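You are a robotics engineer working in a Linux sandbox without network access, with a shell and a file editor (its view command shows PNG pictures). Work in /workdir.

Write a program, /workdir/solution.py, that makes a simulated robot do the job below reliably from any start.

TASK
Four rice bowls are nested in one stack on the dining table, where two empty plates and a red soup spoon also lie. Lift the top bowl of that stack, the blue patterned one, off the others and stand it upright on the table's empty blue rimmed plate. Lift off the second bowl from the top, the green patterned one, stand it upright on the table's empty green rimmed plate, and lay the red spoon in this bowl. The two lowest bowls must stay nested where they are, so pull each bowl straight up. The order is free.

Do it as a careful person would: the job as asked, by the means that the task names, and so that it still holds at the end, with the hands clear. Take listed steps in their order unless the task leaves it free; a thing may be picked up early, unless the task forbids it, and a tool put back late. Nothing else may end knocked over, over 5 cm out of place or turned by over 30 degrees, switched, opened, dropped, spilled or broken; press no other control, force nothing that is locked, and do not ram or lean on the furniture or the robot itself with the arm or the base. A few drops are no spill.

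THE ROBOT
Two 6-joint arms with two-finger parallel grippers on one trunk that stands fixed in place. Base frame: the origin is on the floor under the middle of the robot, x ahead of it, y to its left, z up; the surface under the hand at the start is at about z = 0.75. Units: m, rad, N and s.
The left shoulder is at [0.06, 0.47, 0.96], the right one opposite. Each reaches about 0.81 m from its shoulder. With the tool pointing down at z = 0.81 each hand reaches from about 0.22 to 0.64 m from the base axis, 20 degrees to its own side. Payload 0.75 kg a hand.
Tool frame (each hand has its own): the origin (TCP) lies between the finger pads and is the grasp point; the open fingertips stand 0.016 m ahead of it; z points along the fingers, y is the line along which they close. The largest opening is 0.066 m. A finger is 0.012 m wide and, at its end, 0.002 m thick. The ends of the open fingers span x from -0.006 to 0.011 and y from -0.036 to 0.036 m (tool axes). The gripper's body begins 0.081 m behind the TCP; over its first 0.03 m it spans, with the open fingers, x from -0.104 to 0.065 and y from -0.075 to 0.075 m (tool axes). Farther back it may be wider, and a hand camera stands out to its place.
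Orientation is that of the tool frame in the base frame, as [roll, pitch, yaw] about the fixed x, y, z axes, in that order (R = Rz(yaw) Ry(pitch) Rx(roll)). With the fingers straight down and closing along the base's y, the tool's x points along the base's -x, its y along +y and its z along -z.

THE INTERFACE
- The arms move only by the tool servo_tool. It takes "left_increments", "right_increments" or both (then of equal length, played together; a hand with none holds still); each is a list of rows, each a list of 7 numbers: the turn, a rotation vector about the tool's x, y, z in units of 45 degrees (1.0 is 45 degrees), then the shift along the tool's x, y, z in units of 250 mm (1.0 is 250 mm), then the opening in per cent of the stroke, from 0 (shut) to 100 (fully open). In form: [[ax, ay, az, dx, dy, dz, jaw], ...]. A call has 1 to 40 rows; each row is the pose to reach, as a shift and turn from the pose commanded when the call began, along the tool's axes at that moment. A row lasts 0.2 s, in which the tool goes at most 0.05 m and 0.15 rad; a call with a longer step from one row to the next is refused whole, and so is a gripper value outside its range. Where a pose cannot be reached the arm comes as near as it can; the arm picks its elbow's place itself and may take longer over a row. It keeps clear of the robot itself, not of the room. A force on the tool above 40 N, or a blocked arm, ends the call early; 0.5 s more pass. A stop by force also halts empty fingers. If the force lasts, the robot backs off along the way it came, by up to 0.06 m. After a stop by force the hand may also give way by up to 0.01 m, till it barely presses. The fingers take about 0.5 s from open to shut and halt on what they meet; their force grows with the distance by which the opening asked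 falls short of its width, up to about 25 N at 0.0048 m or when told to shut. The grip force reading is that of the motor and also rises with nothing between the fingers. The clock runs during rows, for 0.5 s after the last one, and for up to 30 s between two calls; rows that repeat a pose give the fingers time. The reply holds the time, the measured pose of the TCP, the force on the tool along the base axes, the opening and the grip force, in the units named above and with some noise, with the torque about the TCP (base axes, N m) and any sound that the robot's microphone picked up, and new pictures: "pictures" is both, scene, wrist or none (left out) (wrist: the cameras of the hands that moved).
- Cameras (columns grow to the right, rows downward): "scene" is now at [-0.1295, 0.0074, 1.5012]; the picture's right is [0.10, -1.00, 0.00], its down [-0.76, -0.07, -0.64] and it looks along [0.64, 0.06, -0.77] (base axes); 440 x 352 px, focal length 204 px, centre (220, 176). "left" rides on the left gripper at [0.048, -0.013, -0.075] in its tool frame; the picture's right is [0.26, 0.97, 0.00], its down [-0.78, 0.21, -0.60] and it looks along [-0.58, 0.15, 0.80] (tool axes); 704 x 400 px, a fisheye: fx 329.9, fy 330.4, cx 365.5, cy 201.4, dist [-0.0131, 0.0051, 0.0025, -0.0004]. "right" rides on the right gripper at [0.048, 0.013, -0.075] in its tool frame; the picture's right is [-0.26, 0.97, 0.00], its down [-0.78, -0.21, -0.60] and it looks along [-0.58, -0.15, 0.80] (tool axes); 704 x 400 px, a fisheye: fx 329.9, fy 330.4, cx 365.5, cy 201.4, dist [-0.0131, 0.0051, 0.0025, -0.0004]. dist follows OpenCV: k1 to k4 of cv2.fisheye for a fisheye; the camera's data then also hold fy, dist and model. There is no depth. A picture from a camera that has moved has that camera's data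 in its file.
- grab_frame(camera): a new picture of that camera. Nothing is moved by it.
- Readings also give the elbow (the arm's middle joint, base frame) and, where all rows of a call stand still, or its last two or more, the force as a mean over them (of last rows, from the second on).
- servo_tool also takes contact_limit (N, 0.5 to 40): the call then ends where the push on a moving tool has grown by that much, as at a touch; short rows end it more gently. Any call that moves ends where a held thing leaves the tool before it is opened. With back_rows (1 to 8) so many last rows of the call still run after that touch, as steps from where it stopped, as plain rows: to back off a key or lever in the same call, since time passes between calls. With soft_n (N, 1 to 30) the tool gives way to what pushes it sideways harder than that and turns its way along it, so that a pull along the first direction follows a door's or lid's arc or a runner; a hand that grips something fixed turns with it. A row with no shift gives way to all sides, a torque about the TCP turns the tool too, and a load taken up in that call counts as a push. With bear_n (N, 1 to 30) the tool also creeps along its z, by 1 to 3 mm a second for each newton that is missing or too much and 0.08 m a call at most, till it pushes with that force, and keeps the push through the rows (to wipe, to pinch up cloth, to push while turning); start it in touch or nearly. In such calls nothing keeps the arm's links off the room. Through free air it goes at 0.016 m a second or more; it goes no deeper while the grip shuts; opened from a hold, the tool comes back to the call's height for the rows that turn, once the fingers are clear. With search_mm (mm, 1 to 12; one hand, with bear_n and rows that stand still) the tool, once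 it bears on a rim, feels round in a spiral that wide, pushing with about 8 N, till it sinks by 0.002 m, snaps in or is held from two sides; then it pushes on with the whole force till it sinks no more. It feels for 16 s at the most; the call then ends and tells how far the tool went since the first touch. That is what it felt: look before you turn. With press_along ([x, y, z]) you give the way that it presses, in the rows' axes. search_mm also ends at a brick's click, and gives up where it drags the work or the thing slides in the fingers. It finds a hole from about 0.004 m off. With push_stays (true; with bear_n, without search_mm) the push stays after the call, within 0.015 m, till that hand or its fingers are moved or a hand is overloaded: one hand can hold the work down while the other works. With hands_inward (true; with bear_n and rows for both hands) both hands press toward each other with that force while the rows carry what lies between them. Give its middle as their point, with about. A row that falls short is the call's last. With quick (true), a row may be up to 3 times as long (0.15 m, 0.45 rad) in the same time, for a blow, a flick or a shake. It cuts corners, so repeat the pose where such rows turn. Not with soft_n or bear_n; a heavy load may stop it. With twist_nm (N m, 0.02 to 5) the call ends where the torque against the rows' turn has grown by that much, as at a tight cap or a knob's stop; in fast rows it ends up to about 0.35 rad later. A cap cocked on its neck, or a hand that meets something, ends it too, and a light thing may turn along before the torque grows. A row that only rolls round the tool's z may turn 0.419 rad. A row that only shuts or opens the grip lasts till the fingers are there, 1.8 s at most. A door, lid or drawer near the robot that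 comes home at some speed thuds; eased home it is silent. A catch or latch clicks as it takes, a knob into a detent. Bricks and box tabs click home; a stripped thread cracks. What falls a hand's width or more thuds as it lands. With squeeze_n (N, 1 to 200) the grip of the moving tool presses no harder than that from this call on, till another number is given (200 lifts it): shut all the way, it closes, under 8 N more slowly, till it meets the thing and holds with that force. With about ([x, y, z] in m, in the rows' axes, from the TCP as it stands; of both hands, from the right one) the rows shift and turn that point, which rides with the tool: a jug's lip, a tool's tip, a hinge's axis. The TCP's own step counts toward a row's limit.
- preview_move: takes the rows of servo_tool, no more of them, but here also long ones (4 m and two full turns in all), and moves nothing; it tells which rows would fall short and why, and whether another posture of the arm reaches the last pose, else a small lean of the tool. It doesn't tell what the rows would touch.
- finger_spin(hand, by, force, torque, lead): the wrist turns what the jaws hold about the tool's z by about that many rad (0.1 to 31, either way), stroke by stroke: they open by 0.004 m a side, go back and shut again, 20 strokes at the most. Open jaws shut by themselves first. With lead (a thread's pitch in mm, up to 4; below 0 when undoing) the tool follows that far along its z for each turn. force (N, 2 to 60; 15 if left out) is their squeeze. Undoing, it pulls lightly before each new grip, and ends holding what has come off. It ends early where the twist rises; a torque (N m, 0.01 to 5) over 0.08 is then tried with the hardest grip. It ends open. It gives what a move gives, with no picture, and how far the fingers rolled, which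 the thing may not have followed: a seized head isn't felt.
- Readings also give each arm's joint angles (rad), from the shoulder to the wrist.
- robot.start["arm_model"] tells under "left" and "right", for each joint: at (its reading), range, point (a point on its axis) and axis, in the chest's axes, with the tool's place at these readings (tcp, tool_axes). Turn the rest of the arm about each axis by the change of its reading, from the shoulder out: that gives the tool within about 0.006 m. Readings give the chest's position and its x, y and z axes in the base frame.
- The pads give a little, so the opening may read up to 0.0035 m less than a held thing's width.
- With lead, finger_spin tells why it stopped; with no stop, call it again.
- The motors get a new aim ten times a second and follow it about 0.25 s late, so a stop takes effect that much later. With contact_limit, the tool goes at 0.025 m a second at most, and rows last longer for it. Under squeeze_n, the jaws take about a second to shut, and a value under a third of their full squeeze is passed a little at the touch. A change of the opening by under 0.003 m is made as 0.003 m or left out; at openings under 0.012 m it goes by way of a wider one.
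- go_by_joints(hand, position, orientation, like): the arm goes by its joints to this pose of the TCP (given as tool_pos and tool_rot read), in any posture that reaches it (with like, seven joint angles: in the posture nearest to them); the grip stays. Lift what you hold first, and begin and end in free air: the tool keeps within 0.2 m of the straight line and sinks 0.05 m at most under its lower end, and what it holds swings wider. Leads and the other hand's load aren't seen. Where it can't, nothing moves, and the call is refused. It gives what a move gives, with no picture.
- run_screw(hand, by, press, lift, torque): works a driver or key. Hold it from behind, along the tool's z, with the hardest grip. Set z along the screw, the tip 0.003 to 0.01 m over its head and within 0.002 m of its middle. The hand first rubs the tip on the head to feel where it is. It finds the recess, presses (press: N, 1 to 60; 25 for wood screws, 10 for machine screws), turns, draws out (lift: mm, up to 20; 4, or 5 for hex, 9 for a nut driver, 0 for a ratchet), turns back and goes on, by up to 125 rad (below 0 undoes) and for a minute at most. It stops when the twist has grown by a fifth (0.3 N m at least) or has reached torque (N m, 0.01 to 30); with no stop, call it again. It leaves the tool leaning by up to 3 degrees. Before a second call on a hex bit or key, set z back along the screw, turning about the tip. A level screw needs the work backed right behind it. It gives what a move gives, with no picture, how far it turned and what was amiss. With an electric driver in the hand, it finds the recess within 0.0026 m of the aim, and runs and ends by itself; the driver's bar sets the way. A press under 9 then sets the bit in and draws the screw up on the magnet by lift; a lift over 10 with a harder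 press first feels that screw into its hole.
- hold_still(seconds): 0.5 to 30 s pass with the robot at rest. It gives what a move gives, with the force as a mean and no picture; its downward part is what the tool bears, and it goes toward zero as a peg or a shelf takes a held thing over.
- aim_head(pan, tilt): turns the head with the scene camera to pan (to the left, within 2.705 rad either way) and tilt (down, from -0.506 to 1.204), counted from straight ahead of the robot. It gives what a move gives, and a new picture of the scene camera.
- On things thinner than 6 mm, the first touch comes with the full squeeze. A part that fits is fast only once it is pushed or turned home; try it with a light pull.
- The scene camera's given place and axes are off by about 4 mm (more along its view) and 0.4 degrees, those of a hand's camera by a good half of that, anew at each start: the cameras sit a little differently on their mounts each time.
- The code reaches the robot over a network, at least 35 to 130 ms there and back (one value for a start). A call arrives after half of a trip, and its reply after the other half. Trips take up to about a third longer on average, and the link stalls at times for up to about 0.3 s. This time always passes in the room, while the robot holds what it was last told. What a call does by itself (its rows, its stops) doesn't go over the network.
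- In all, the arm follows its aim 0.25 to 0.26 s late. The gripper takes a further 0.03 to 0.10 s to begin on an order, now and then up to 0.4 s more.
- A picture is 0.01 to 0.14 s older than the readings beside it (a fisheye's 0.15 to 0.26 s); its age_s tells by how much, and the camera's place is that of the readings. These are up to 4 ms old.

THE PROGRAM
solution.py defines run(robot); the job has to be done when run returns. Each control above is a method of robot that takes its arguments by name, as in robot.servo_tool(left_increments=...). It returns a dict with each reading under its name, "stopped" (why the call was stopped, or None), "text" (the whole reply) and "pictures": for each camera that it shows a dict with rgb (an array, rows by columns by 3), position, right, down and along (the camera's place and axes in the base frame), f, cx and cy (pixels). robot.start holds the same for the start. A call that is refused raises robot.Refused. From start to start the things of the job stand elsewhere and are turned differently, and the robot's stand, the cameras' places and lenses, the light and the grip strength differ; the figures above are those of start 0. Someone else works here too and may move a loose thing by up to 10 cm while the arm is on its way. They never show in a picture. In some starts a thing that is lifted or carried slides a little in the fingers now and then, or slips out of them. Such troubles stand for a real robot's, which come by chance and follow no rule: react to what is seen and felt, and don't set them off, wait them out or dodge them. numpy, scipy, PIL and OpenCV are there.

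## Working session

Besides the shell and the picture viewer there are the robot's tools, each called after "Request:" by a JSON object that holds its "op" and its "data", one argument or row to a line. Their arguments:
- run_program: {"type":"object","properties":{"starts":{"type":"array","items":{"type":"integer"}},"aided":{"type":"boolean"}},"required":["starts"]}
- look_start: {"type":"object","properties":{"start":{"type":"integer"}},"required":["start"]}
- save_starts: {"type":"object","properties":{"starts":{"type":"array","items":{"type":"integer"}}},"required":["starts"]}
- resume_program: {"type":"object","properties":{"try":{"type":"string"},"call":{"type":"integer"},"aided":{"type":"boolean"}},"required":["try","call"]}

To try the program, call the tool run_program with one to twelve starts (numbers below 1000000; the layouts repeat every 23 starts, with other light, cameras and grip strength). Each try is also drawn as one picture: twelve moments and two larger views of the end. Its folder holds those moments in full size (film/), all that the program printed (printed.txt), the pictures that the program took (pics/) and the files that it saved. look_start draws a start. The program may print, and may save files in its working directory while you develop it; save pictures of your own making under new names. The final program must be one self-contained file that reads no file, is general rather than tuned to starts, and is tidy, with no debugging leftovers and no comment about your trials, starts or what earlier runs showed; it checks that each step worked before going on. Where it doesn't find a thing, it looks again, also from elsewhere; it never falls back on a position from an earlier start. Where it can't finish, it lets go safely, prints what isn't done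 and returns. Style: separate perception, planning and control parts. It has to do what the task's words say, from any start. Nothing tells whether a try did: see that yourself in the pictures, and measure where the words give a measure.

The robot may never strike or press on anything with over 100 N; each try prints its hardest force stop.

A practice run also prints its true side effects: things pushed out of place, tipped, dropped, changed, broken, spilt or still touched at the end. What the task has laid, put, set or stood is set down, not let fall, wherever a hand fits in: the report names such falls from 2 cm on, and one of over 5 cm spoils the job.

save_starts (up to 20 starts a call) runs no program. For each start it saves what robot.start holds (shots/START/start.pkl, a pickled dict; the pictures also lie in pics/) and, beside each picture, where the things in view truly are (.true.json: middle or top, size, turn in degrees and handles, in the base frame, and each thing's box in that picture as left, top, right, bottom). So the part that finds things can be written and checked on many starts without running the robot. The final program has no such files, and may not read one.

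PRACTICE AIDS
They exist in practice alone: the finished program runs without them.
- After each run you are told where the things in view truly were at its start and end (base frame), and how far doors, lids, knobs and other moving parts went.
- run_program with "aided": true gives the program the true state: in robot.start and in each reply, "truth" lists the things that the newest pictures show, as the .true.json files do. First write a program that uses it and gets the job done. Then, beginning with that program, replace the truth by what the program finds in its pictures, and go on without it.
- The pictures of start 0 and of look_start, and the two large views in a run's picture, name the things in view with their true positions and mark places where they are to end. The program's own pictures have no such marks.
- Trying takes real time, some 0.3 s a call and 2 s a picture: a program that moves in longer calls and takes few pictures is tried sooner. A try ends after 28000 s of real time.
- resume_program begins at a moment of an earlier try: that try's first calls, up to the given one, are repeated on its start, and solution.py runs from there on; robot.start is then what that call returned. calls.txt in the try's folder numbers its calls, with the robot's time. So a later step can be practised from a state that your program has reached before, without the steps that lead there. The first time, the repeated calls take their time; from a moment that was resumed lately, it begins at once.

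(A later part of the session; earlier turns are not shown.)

View /workdir/dev/v.png

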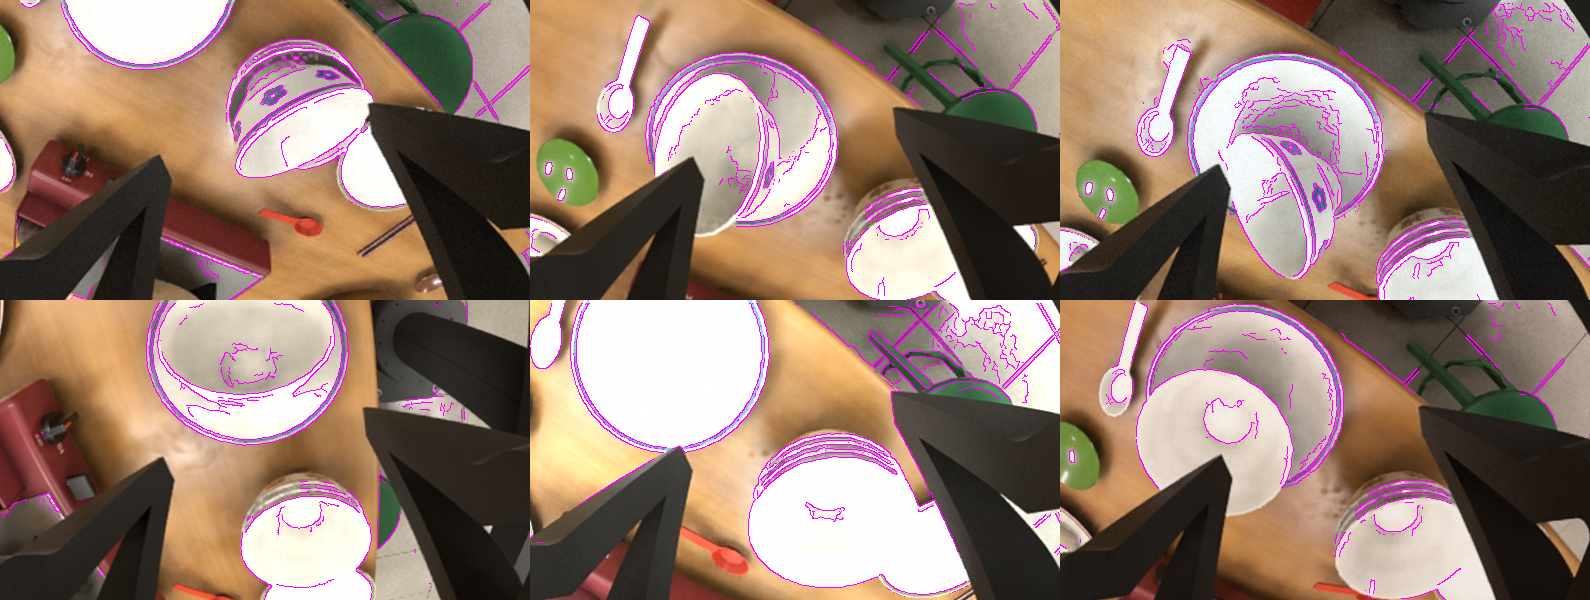

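```bash
cd /workdir && wc -l src/*.py dev/*.py dev/x/*.py && cat src/p0.py src/p1.py
```

```text
    29 src/p0.py
   151 src/p1.py
   128 src/p2.py
   264 src/p3.py
   103 src/p4.py
   186 src/p5.py
   188 src/p6.py
   255 src/p7.py
   142 src/p8.py
    16 dev/a1.py
    18 dev/a2.py
    16 dev/a3.py
    17 dev/a4.py
    39 dev/a5.py
    12 dev/a6.py
     9 dev/a7.py
     9 dev/a8.py
     5 dev/a9.py
    14 dev/b1.py
    17 dev/b10.py
    14 dev/b11.py
    32 dev/b12.py
    21 dev/b13.py
    46 dev/b14.py
     8 dev/b15.py
    18 dev/b2.py
    10 dev/b3.py
    22 dev/b4.py
    15 dev/b5.py
    36 dev/b6.py
    26 dev/b7.py
    15 dev/b8.py
    26 dev/b9.py
     8 dev/carry.py
    33 dev/common.py
    14 dev/e1.py
    25 dev/e2.py
    26 dev/e3.py
    24 dev/e4.py
    14 dev/f1.py
    47 dev/fing.py
    16 dev/fing2.py
    65 dev/fing3.py
    19 dev/g1.py
    63 dev/geo.py
    26 dev/kin.py
    41 dev/lib0.py
    19 dev/pic.py
    23 dev/r1.py
    38 dev/rec.py
    13 dev/show.py
    13 dev/sp.py
   110 dev/x/arm.py
    20 dev/x/e10.py
    18 dev/x/e11.py
    30 dev/x/e5.py
    33 dev/x/e6.py
    25 dev/x/e7.py
    30 dev/x/e8.py
    21 dev/x/e9.py
    13 dev/x/p3b.py
    34 dev/x/t.py
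  2768 total
import copy
import itertools

import cv2
import numpy as np
from scipy.ndimage import gaussian_filter1d, map_coordinates
from scipy.optimize import minimize
from scipy.spatial.transform import Rotation

# The task calls the green bowl the second from the top and wants the two lowest left nested. Where
# the green one is the third, both cannot hold. With True, the bowl over it is lifted aside and
# afterwards nested in the lowest one; with False, the job stops after the blue bowl.
MAY_LIFT_COVERING_BOWL = True

TABLE_Z = 0.75
WORK_AREA = ((0.24, 0.68), (-0.42, 0.42))
UP = np.array([0.0, 0.0, 1.0])

BOWL_COUNT = 4
BOWL_RADIUS = 0.0567
BOWL_HEIGHT = 0.0567
BOWL_PITCH = 0.0106
BOWL_BODY = ((0.054, 0.046), (0.0505, 0.034), (0.046, 0.022), (0.036, 0.013), (0.024, 0.0))
BAND_DEPTH = 0.005
PLATE_RADIUS = 0.0797
PLATE_HEIGHT = 0.0205
PLATE_FLOOR = 0.0055
FINGER_TIP = 0.016
MAX_OPENING = 0.066


# ======================================================================================
# Geometry
# ======================================================================================

def turn(rotvec):
    """Rotation matrix of a rotation vector."""
    return cv2.Rodrigues(np.array(rotvec, dtype=float))[0]


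def rotvec_of(matrix):
    return Rotation.from_matrix(matrix).as_rotvec()


def unit(vector):
    vector = np.asarray(vector, dtype=float)
    return vector / np.maximum(np.linalg.norm(vector, axis=-1, keepdims=True), 1e-12)


def heading(angle):
    """Level unit vector at this angle from the base's x."""
    return np.array([np.cos(angle), np.sin(angle), 0.0])


def bearing(vector):
    return np.arctan2(vector[1], vector[0])


def level_distance(a, b):
    return float(np.hypot(a[0] - b[0], a[1] - b[1]))


def nearest_rotation(matrix):
    u, _, v = np.linalg.svd(np.asarray(matrix, dtype=float))
    return u @ v


def circle(radius, height, count=120):
    angle = np.arange(count) * 2 * np.pi / count
    return np.column_stack([radius * np.cos(angle), radius * np.sin(angle), np.full(count, height)])


class Pose:
    """A frame: its origin p and its axes, the columns of R."""

    def __init__(self, p=(0.0, 0.0, 0.0), R=None):
        self.p = np.array(p, dtype=float)
        self.R = np.eye(3) if R is None else np.array(R, dtype=float)

    def __matmul__(self, other):
        return Pose(self.p + self.R @ other.p, self.R @ other.R)

    def inverse(self):
        return Pose(-self.R.T @ self.p, self.R.T)

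    def to_outer(self, points):
        return np.asarray(points) @ self.R.T + self.p

    def to_inner(self, points):
        return (np.asarray(points) - self.p) @ self.R

    def shifted(self, shift):
        return Pose(self.p + shift, self.R)

    def nudged(self, twist, about=None):
        """Turned by twist[3:], about a point or its own origin, and shifted by twist[:3], in outer axes."""
        R, about = turn(twist[3:]), self.p if about is None else about
        return Pose(about + R @ (self.p - about) + twist[:3], R @ self.R)

    def twist_to(self, other):
        return np.concatenate([other.p - self.p, rotvec_of(other.R @ self.R.T)])


class Lens:
    """Pinhole or fisheye projection of one picture."""

    def __init__(self, picture):
        self.focal = np.array([picture["f"], picture.get("fy", picture["f"])])
        self.centre = np.array([picture["cx"], picture["cy"]], dtype=float)
        self.dist = np.array(picture["dist"]) if picture.get("model") == "fisheye" else None
        if self.dist is None:
            self.centre -= 0.5

    def _stretch(self, angle):
        k, a2 = self.dist, angle * angle
        return 1 + a2 * (k[0] + a2 * (k[1] + a2 * (k[2] + a2 * k[3])))

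    def pixels(self, points):
        if self.dist is None:
            return points[..., :2] / np.maximum(points[..., 2:], 1e-6) * self.focal + self.centre
        off_axis = np.hypot(points[..., 0], points[..., 1]) + 1e-12
        angle = np.minimum(np.arctan2(off_axis, points[..., 2]), 1.6)
        scale = angle * self._stretch(angle) / off_axis
        return points[..., :2] * scale[..., None] * self.focal + self.centre

    def rays(self, pixels):
        flat = (np.asarray(pixels, dtype=float) - self.centre) / self.focal
        if self.dist is None:
            return unit(np.concatenate([flat, np.ones_like(flat[..., :1])], axis=-1))
        stretched = np.linalg.norm(flat, axis=-1, keepdims=True) + 1e-12
        angle = stretched
        for _ in range(5):
            angle = stretched / self._stretch(angle)
        return np.concatenate([flat * np.sin(angle) / stretched, np.cos(angle)], axis=-1)


class Kinematics:
    """One arm's chain of joints, as the robot describes it at the start."""

    def __init__(self, start, side):
        model = start["arm_model"][side]
        chest = Pose(start["chest position"], nearest_rotation(np.array(start["chest axes"]).T))
        self.moving = [i for i, axis in enumerate(model["axis"]) if np.any(axis)]
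        self.home = np.array(model["at"])[self.moving]
        self.limits = np.array(model["range"])[self.moving]
        self.points = chest.to_outer(np.array(model["point"])[self.moving])
        self.axes = unit(np.array(model["axis"])[self.moving]) @ chest.R.T
        self.tool = chest @ Pose(model["tcp"], nearest_rotation(np.array(model["tool_axes"]).T))
        self.shoulder = self.points[1]
        self.wrist = self.tool.to_inner(self.points[4])  # in the tool frame

    def chain(self, joints):
        """The tool's pose, and a point on each joint's axis with that axis."""
        R, shift = np.eye(3), np.zeros(3)
        points, axes = np.empty((6, 3)), np.empty((6, 3))
        for i in range(6):
            points[i], axes[i] = R @ self.points[i] + shift, R @ self.axes[i]
            R = R @ turn(self.axes[i] * (joints[i] - self.home[i]))
            shift = points[i] - R @ self.points[i]
        return Pose(shift, R) @ self.tool, points, axes

    def forward(self, joints):
        return self.chain(joints)[0]

    def jacobian(self, joints):
        tool, points, axes = self.chain(joints)
        return tool, np.vstack([np.cross(axes, tool.p - points).T, axes.T])

    def inverse(self, goal, seed):
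        """Joints near the seed that give this pose, or None."""
        joints = np.array(seed, dtype=float)
        for _ in range(40):
            tool, J = self.jacobian(joints)
            error = tool.twist_to(goal)
            if np.abs(error).max() < 2e-5:
                return joints
            step = np.linalg.solve(J.T @ J + 1e-5 * np.eye(6), J.T @ error)
            joints = joints + step * min(1.0, 0.4 / np.abs(step).max())
            joints = np.clip(joints, self.limits[:, 0], self.limits[:, 1])
        return None
```

```bash
cd /workdir && cat src/p2.py src/p3.py
```

```text
# ======================================================================================
# Perception: edges and fitting
# ======================================================================================

def sample(image, pixels, outside=0.0, order=1):
    return map_coordinates(image, [pixels[..., 1], pixels[..., 0]], order=order, cval=outside)


def falling_edges(image, hidden, pixels, normals, reach, least):
    """Where the image falls most steeply along each normal, and whether that edge is usable."""
    offsets = np.arange(-reach - 2.0, reach + 2.01, 0.5)
    probes = pixels[:, None] + normals[:, None] * offsets[None, :, None]
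    fall = -2 * gaussian_filter1d(sample(image, probes), 1.6, axis=1, order=1)
    fall[sample(hidden, probes, outside=1, order=0) > 0] = 0
    fall[:, :3] = fall[:, -3:] = 0
    rows = np.arange(len(pixels))
    best = np.clip(fall.argmax(axis=1), 1, len(offsets) - 2)
    before, peak, after = fall[rows, best - 1], fall[rows, best], fall[rows, best + 1]
    found = (peak > least) & (before > 0) & (after > 0)
    offset = offsets[best] + 0.25 * (before - after) / np.minimum(before - 2 * peak + after, -1e-6)
    return pixels + normals * np.where(found, offset, 0.0)[:, None], found


def robust_fit(misfit, start, sigma, scale, noise=1.0, rounds=5):
    """Least squares with Cauchy weights on misfit(x), and a zero-mean prior of this sigma on x."""
    x, sigma = np.array(start, dtype=float), np.asarray(sigma, dtype=float)
    hessian = np.eye(len(x))
    for _ in range(rounds):
        residual = misfit(x)
        J = np.column_stack([(misfit(x + 1e-3 * step) - residual) / 1e-3 for step in np.diag(sigma)])
        weight = 1 / (1 + (residual / scale) ** 2) / noise ** 2
        hessian = J.T @ (J * weight[:, None]) + np.eye(len(x))
        x = x - sigma * np.linalg.solve(hessian, J.T @ (weight * residual) + x / sigma)
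    return x, np.linalg.inv(hessian) * np.outer(sigma, sigma)


def told_camera(picture):
    axes = np.column_stack([picture["right"], picture["down"], picture["along"]])
    return Pose(picture["position"], nearest_rotation(axes))


class Shot:
    """A picture with its lens and the camera's pose as far as it is known."""

    def __init__(self, picture, camera=None):
        self.rgb = np.asarray(picture["rgb"])
        self.lens = Lens(picture)
        self.camera = camera or told_camera(picture)
        self.hidden = self._border()
        colour = self.rgb.astype(np.float32)
        # China is neutral and wood is warm, in light and in shade alike.
        self.paleness = np.minimum(colour[..., 2] - colour[..., 0], 10.0)
        self.redness = colour @ np.float32([1, -2, 1])

    def _border(self):
        rows, columns = self.rgb.shape[:2]
        hidden = np.ones((rows, columns), np.uint8)
        hidden[3:-3, 3:-3] = 0
        if self.lens.dist is not None:
            v, u = np.mgrid[:rows, :columns]
            hidden[np.hypot(u - self.lens.centre[0], v - self.lens.centre[1]) > 355] = 1
        return hidden

    def hide(self, mask):
        """Leaves out the patches of this mask, with a margin."""
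        patches = cv2.morphologyEx(mask.astype(np.uint8), cv2.MORPH_OPEN, np.ones((5, 5)))
        margin = 3 if self.lens.dist is None else 7
        self.hidden = self.hidden | cv2.dilate(patches, np.ones((margin, margin)))
        return self

    def hide_robot(self):
        """Leaves out the black parts of the picture: fingers, hands and arms."""
        return self.hide(self.rgb.max(axis=2) < 75)

    def project(self, points, camera=None):
        return self.lens.pixels((camera or self.camera).to_inner(points))

    def on_plane(self, pixels, z):
        """Where the rays of these pixels meet the level plane at z."""
        rays = self.lens.rays(pixels) @ self.camera.R.T
        return self.camera.p + rays * (z - self.camera.p[2]) / np.minimum(rays[..., 2:], -1e-3)

    def sees(self, pixels):
        return sample(self.hidden, pixels, outside=1, order=0) == 0

    def colours(self, pixels):
        return np.stack([sample(self.rgb[..., i].astype(float), pixels) for i in range(3)], axis=-1)


# ======================================================================================
# Perception: the hand camera's seat on the gripper
# ======================================================================================

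def finger_outline(opening):
    """Points on the straight edges of both fingertips in the tool frame, and their tangents."""
    half = opening / 2
    edges = (((0.0090, half - 0.0002, 0.016), (-0.0006, half - 0.0002, 0.016), 0.25, 0.75, 8),
             ((-0.0006, half - 0.0002, 0.016), (-0.0161, half + 0.0037, -0.030), 0.06, 1.0, 24),
             ((0.0164, half + 0.0172, -0.020), (0.0090, half + 0.0022, 0.016), 0.0, 0.92, 24))
    points, tangents = [], []
    for start, end, first, last, count in edges:
        span = np.subtract(end, start)
        points.append(start + span * np.linspace(first, last, count)[:, None])
        tangents.append(np.tile(unit(span), (count, 1)))
    points, tangents, mirror = np.vstack(points), np.vstack(tangents), np.array([1, -1, 1])
    return np.vstack([points, points * mirror]), np.vstack([tangents, -tangents * mirror])


def locate_hand_camera(picture, told, opening):
    """The camera's pose in the tool frame, corrected by where the open fingers appear."""
    shot = Shot(picture)
    darkness = -np.sqrt(shot.rgb.max(axis=2).astype(np.float32))
    points, tangents = finger_outline(opening)
    x = np.zeros(4)
    for reach in (18, 10, 5, 3):
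        pixels = shot.project(points, told.shifted(x[:3]))
        along = unit(shot.project(points + 1e-4 * tangents, told.shifted(x[:3])) - pixels)
        normals = np.column_stack([-along[:, 1], along[:, 0]])
        edges, found = falling_edges(darkness, shot.hidden, pixels, normals, reach, 0.6)

        def misfit(x):
            gap = shot.project(points[found], told.shifted(x[:3])) - edges[found]
            return np.sum(gap * normals[found], axis=1) - x[3]

        x, _ = robust_fit(misfit, x, [0.003, 0.003, 0.003, 0.3], max(0.4, reach / 6))
    return told.shifted(x[:3]), float(np.sum(np.abs(misfit(x)) < 0.8)) / len(points)


# ======================================================================================
# Perception: plates and bowls
# ======================================================================================

# How far edges are sought in each round of a fit, in pixels.
SCENE_REACHES = (4, 2.5, 2)
NEAR_REACHES = (14, 7, 3)
WIDE_REACHES = (30, 18, 9, 4, 3)


def outward_normals(pixels):
    """Unit normals of a closed outline."""
    along = unit(np.roll(pixels, -1, axis=0) - np.roll(pixels, 1, axis=0))
    normals = np.column_stack([along[:, 1], -along[:, 0]])
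    return normals * np.sign(np.sum(normals * (pixels - pixels.mean(axis=0))))


class Thing:
    """Something on the table, with a pose and an outline that can be fitted to pictures."""

    def __init__(self, pose):
        self.pose = pose

    def at(self, pose):
        twin = copy.copy(self)
        twin.pose = pose
        return twin


class Dish(Thing):
    """A plate, a bowl or a stack of bowls: circles about one axis, with the origin at the foot."""

    # Doubts of the shifts along x, y and z and of the turns about them.
    AT_REST = np.array([0.003, 0.003, 0.0, 0.0, 0.0, 0.0])
    FALLEN = np.array([0.01, 0.01, 0.008, 0.1, 0.1, 0.0])

    def __init__(self, foot, rims, body=()):
        super().__init__(Pose(foot))
        self.rims, self.body = list(rims), list(body)
        self.doubt = self.AT_REST
        self.under = None  # the plate that it stands on
        self.handled_at = None  # the bearing of the part of the rim that has to stay free for a hand

    @classmethod
    def plate(cls, xy):
        return cls([xy[0], xy[1], TABLE_Z], [(PLATE_RADIUS, PLATE_HEIGHT)])

    @classmethod
    def bowls(cls, xy, count=1, foot_z=TABLE_Z):
        rims = [(BOWL_RADIUS, BOWL_HEIGHT + k * BOWL_PITCH) for k in range(count)]
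        return cls([xy[0], xy[1], foot_z], rims, BOWL_BODY)

    @property
    def radius(self):
        return self.rims[-1][0]

    @property
    def top(self):
        return self.pose.to_outer([0.0, 0.0, self.rims[-1][1]])

    @property
    def tilt(self):
        return float(np.arccos(min(self.pose.R[2, 2], 1.0)))

    @property
    def summit(self):
        """The height of the rim's highest point."""
        return self.top[2] + self.radius * np.sin(self.tilt)

    def recount(self, change):
        """One bowl more or fewer in this stack."""
        self.rims = Dish.bowls((0, 0), len(self.rims) + change).rims

    def covers(self, eye, points, margin, but=None):
        """Whether the lines of sight from the eye through these points pass through the dish."""
        eye, points = self.pose.to_inner(eye), self.pose.to_inner(points)
        rays = points - eye
        covered = np.zeros(len(points), bool)
        for ring in self.rims + self.body:
            if ring != but:
                travel = (ring[1] - eye[2]) / np.minimum(rays[:, 2:], -1e-6)
                covered |= np.linalg.norm(eye[:2] + rays[:, :2] * travel, axis=1) < ring[0] + margin
        return covered

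    def outline(self, shot, others):
        """The rim points that stand out against the table, with their pixels and outward normals."""
        parts = []
        for rim in self.rims:
            local = circle(*rim, 180)
            points = self.pose.to_outer(local)
            pixels = shot.project(points)
            normals = outward_normals(pixels)
            free = shot.sees(pixels) & ~self.covers(shot.camera.p, points, 0.0, but=rim)
            for other in others:
                free &= ~other.covers(shot.camera.p, points, 0.003)
            behind = shot.colours(pixels + 5 * normals)
            free &= (behind[:, 0] > behind[:, 2]) | (behind.min(axis=1) > 120)
            parts.append((local[free], pixels[free], normals[free]))
        return [np.vstack(part) for part in zip(*parts)]

    @staticmethod
    def contrast(shot):
        return shot.paleness


class Sighting:
    """Things and camera, moved within their doubts till the outlines fit one picture.

    camera_at maps six numbers of unit doubt to the camera's pose; guesses are level shifts to
    begin with for some of the things; screens are dishes that only hide what is behind them.
    """

    def __init__(self, shot, things, camera_at, reaches, guesses=None, screens=()):
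        shot = copy.copy(shot)
        twists = np.array([np.pad((guesses or {}).get(thing, (0.0, 0.0)), (0, 4)) for thing in things])
        doubts = np.maximum([thing.doubt for thing in things], np.abs(twists))
        free = doubts > 0
        x = np.concatenate([np.zeros(7), twists[free]])
        sigma = np.concatenate([np.ones(6), [0.4], doubts[free]])

        def poses(x):
            twists[free] = x[7:]
            return [thing.pose.nudged(twist, about=thing.top) for thing, twist in zip(things, twists)]

        def gaps(x):
            camera = camera_at(x[:6])
            return [np.sum((shot.project(pose.to_outer(local), camera) - edges) * normals, axis=1) + x[6]
                    for pose, (local, edges, normals) in zip(poses(x), matches)]

        for reach in reaches:
            shot.camera = camera_at(x[:6])
            placed = [thing.at(pose) for thing, pose in zip(things, poses(x))]
            matches, expected = [], []
            for thing in placed:
                others = [other for other in placed if other is not thing] + list(screens)
                local, pixels, normals = thing.outline(shot, others)
                edges, found = falling_edges(thing.contrast(shot), shot.hidden, pixels, normals, reach, 4.0)
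                matches.append((local[found], edges[found], normals[found]))
                expected.append(len(local))
            x, covariance = robust_fit(lambda x: np.concatenate(gaps(x)), x, sigma,
                                       max(0.6, reach / 5), noise=1.5, rounds=3)
        tolerance, self.share, self.least = (0.7, 0.7, 60) if shot.lens.dist is None else (1.4, 0.5, 22)
        self.camera_error, self.camera_doubt = x[:6], covariance[:6, :6]
        self.pose = dict(zip(things, poses(x)))
        self.expected = dict(zip(things, expected))
        self.support = {thing: int(np.sum(np.abs(gap) < tolerance)) for thing, gap in zip(things, gaps(x))}
        self.gaps = gaps(x); self.matches = matches  #D

    def shows(self, dish):
        return self.support[dish] >= max(self.least, self.share * self.expected[dish])

    def misses(self, dish):
        """Whether the dish should have been seen and was not."""
        return self.expected[dish] >= 1.3 * self.least and not self.shows(dish)

    def vouches(self, dish):
        """Whether the dish is seen, or is hidden against its own plate, which is seen."""
        return self.shows(dish) or (not self.misses(dish) and dish.under is not None and self.shows(dish.under))


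def table_grid(cell, border, z):
    """Points at the height z over the work area and a border round it."""
    xs, ys = (np.arange(low - border, high + border, cell) for low, high in WORK_AREA)
    return np.stack([*np.meshgrid(xs, ys, indexing="ij"), np.full((len(xs), len(ys)), z)], axis=-1)


def find_rings(shot, radius, z, count):
    """Middles of the likeliest pale discs of this radius on the level plane at z."""
    cell = 0.003
    grid = table_grid(cell, radius, z)
    pixels = shot.project(grid)
    pale = cv2.GaussianBlur(sample(shot.paleness, pixels), (0, 0), 1.2)
    slope = np.stack(np.gradient(pale), axis=-1)
    slope *= (shot.sees(pixels) / (np.linalg.norm(slope, axis=-1) + 4.0))[..., None]
    half = int(radius / cell) + 5
    offsets = np.stack(np.mgrid[-half:half + 1, -half:half + 1], axis=-1) * cell
    ring = np.exp(-0.5 * ((np.linalg.norm(offsets, axis=-1) - radius) / 0.003) ** 2)
    inward = -unit(offsets) * (ring / ring.sum())[..., None]
    score = sum(cv2.filter2D(slope[..., i].astype(float), -1, inward[..., i],
                             borderType=cv2.BORDER_CONSTANT) for i in range(2))
    peaks = (score == cv2.dilate(score, np.ones((13, 13)))) & (score > 0.08)
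    for axis, (low, high) in enumerate(WORK_AREA):
        peaks &= (grid[..., axis] > low) & (grid[..., axis] < high)
    return list(grid[peaks][np.argsort(-score[peaks])[:count], :2])


def follow_dishes(shot, dishes, camera_at, reaches, screens=()):
    """Moves the dishes to where the picture shows them, also those that someone has shifted."""
    seen, guesses = Sighting(shot, dishes, camera_at, reaches, screens=screens), {}
    for dish in dishes:
        for xy in find_rings(shot, dish.radius, dish.top[2], 4) if seen.misses(dish) else []:
            if level_distance(xy, dish.top) < 0.14:
                tried = {**guesses, dish: xy - dish.top[:2]}
                other = Sighting(shot, dishes, camera_at, reaches, tried, screens)
                if other.shows(dish) and sum(other.support.values()) > sum(seen.support.values()):
                    seen, guesses = other, tried
                    break
    for dish in dishes:
        if seen.vouches(dish) and not seen.shows(dish):
            dish.pose = dish.pose.shifted(seen.pose[dish.under].p - dish.under.pose.p)
    for dish in filter(seen.shows, dishes):
        dish.pose = seen.pose[dish]
    return seen


def find_dishes(shot, model, known=()):
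    """All dishes like this model that the scene camera shows beside the known ones, clearest first."""
    found = []
    for xy in find_rings(shot, model.radius, model.top[2], 8):
        dish = model.at(Pose([xy[0], xy[1], model.pose.p[2]]))
        seen = Sighting(shot, [dish], lambda _: shot.camera, SCENE_REACHES, screens=known)
        if seen.shows(dish):
            found.append((seen.support[dish], dish.at(seen.pose[dish])))
    distinct = []
    for _, dish in sorted(found, key=lambda entry: -entry[0]):
        if all(level_distance(dish.top, other.top) > model.radius for other in distinct):
            distinct.append(dish)
    return distinct


def colour_name(tint):
    """Name of a colour that is given relative to the white china beside it."""
    red, green, blue = tint
    if tint.max() - tint.min() < 0.04:
        return None
    if red >= max(green, blue):
        return "brown" if green - blue > 0.2 * (red - blue) else "red"
    return "blue" if blue > green else "green"


def plate_colour(shot, plate, others):
    """Colour of the thin band inside a plate's edge, if it is blue or green."""
    radii = np.arange(0.066, 0.0785, 0.0005)
    points = np.stack([plate.pose.to_outer(circle(r, PLATE_HEIGHT - 0.001)) for r in radii], axis=1)
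    pixels = shot.project(points)
    free = shot.sees(pixels).all(axis=1)
    for other in others:
        free &= ~other.covers(shot.camera.p, points[:, -1], 0.012)
    if free.sum() < 20:
        return None
    colours = shot.colours(pixels[free])
    band = colours[np.arange(len(colours)), colours[..., 0].argmin(axis=1)]
    tint = np.median(band / np.maximum(colours[:, :4].mean(axis=1), 1.0), axis=0)
    name = colour_name(tint)
    return name if name in ("blue", "green") else None


def band_colours(shot, stack):
    """Colours of the bands under the rims of a stack that is seen from the side, top one first."""
    step, slack = 0.0005, 0.008
    count = len(stack.rims)
    depths = np.arange(BAND_DEPTH - slack, BAND_DEPTH + (count - 1) * BOWL_PITCH + slack + step, step)
    facing = bearing(shot.camera.p - stack.top)
    wall = np.array([heading(facing + angle) for angle in np.linspace(-0.3, 0.3, 21)]) * 0.056
    profile = np.median(shot.colours(shot.project(stack.top + wall - depths[:, None, None] * UP)), axis=1)
    white = np.percentile(profile[int(slack / step):-int(slack / step)], 60, axis=0)
    tints = gaussian_filter1d(profile / np.maximum(white, 1.0), 1.0, axis=0)
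    strength = np.ptp(tints, axis=1)
    strength -= gaussian_filter1d(strength, 0.003 / step)
    comb = np.round(np.arange(count) * BOWL_PITCH / step).astype(int)
    first = max(range(len(depths) - comb[-1]), key=lambda i: strength[i + comb].min())
    return [colour_name(tint) for tint in tints[first + comb]]
```

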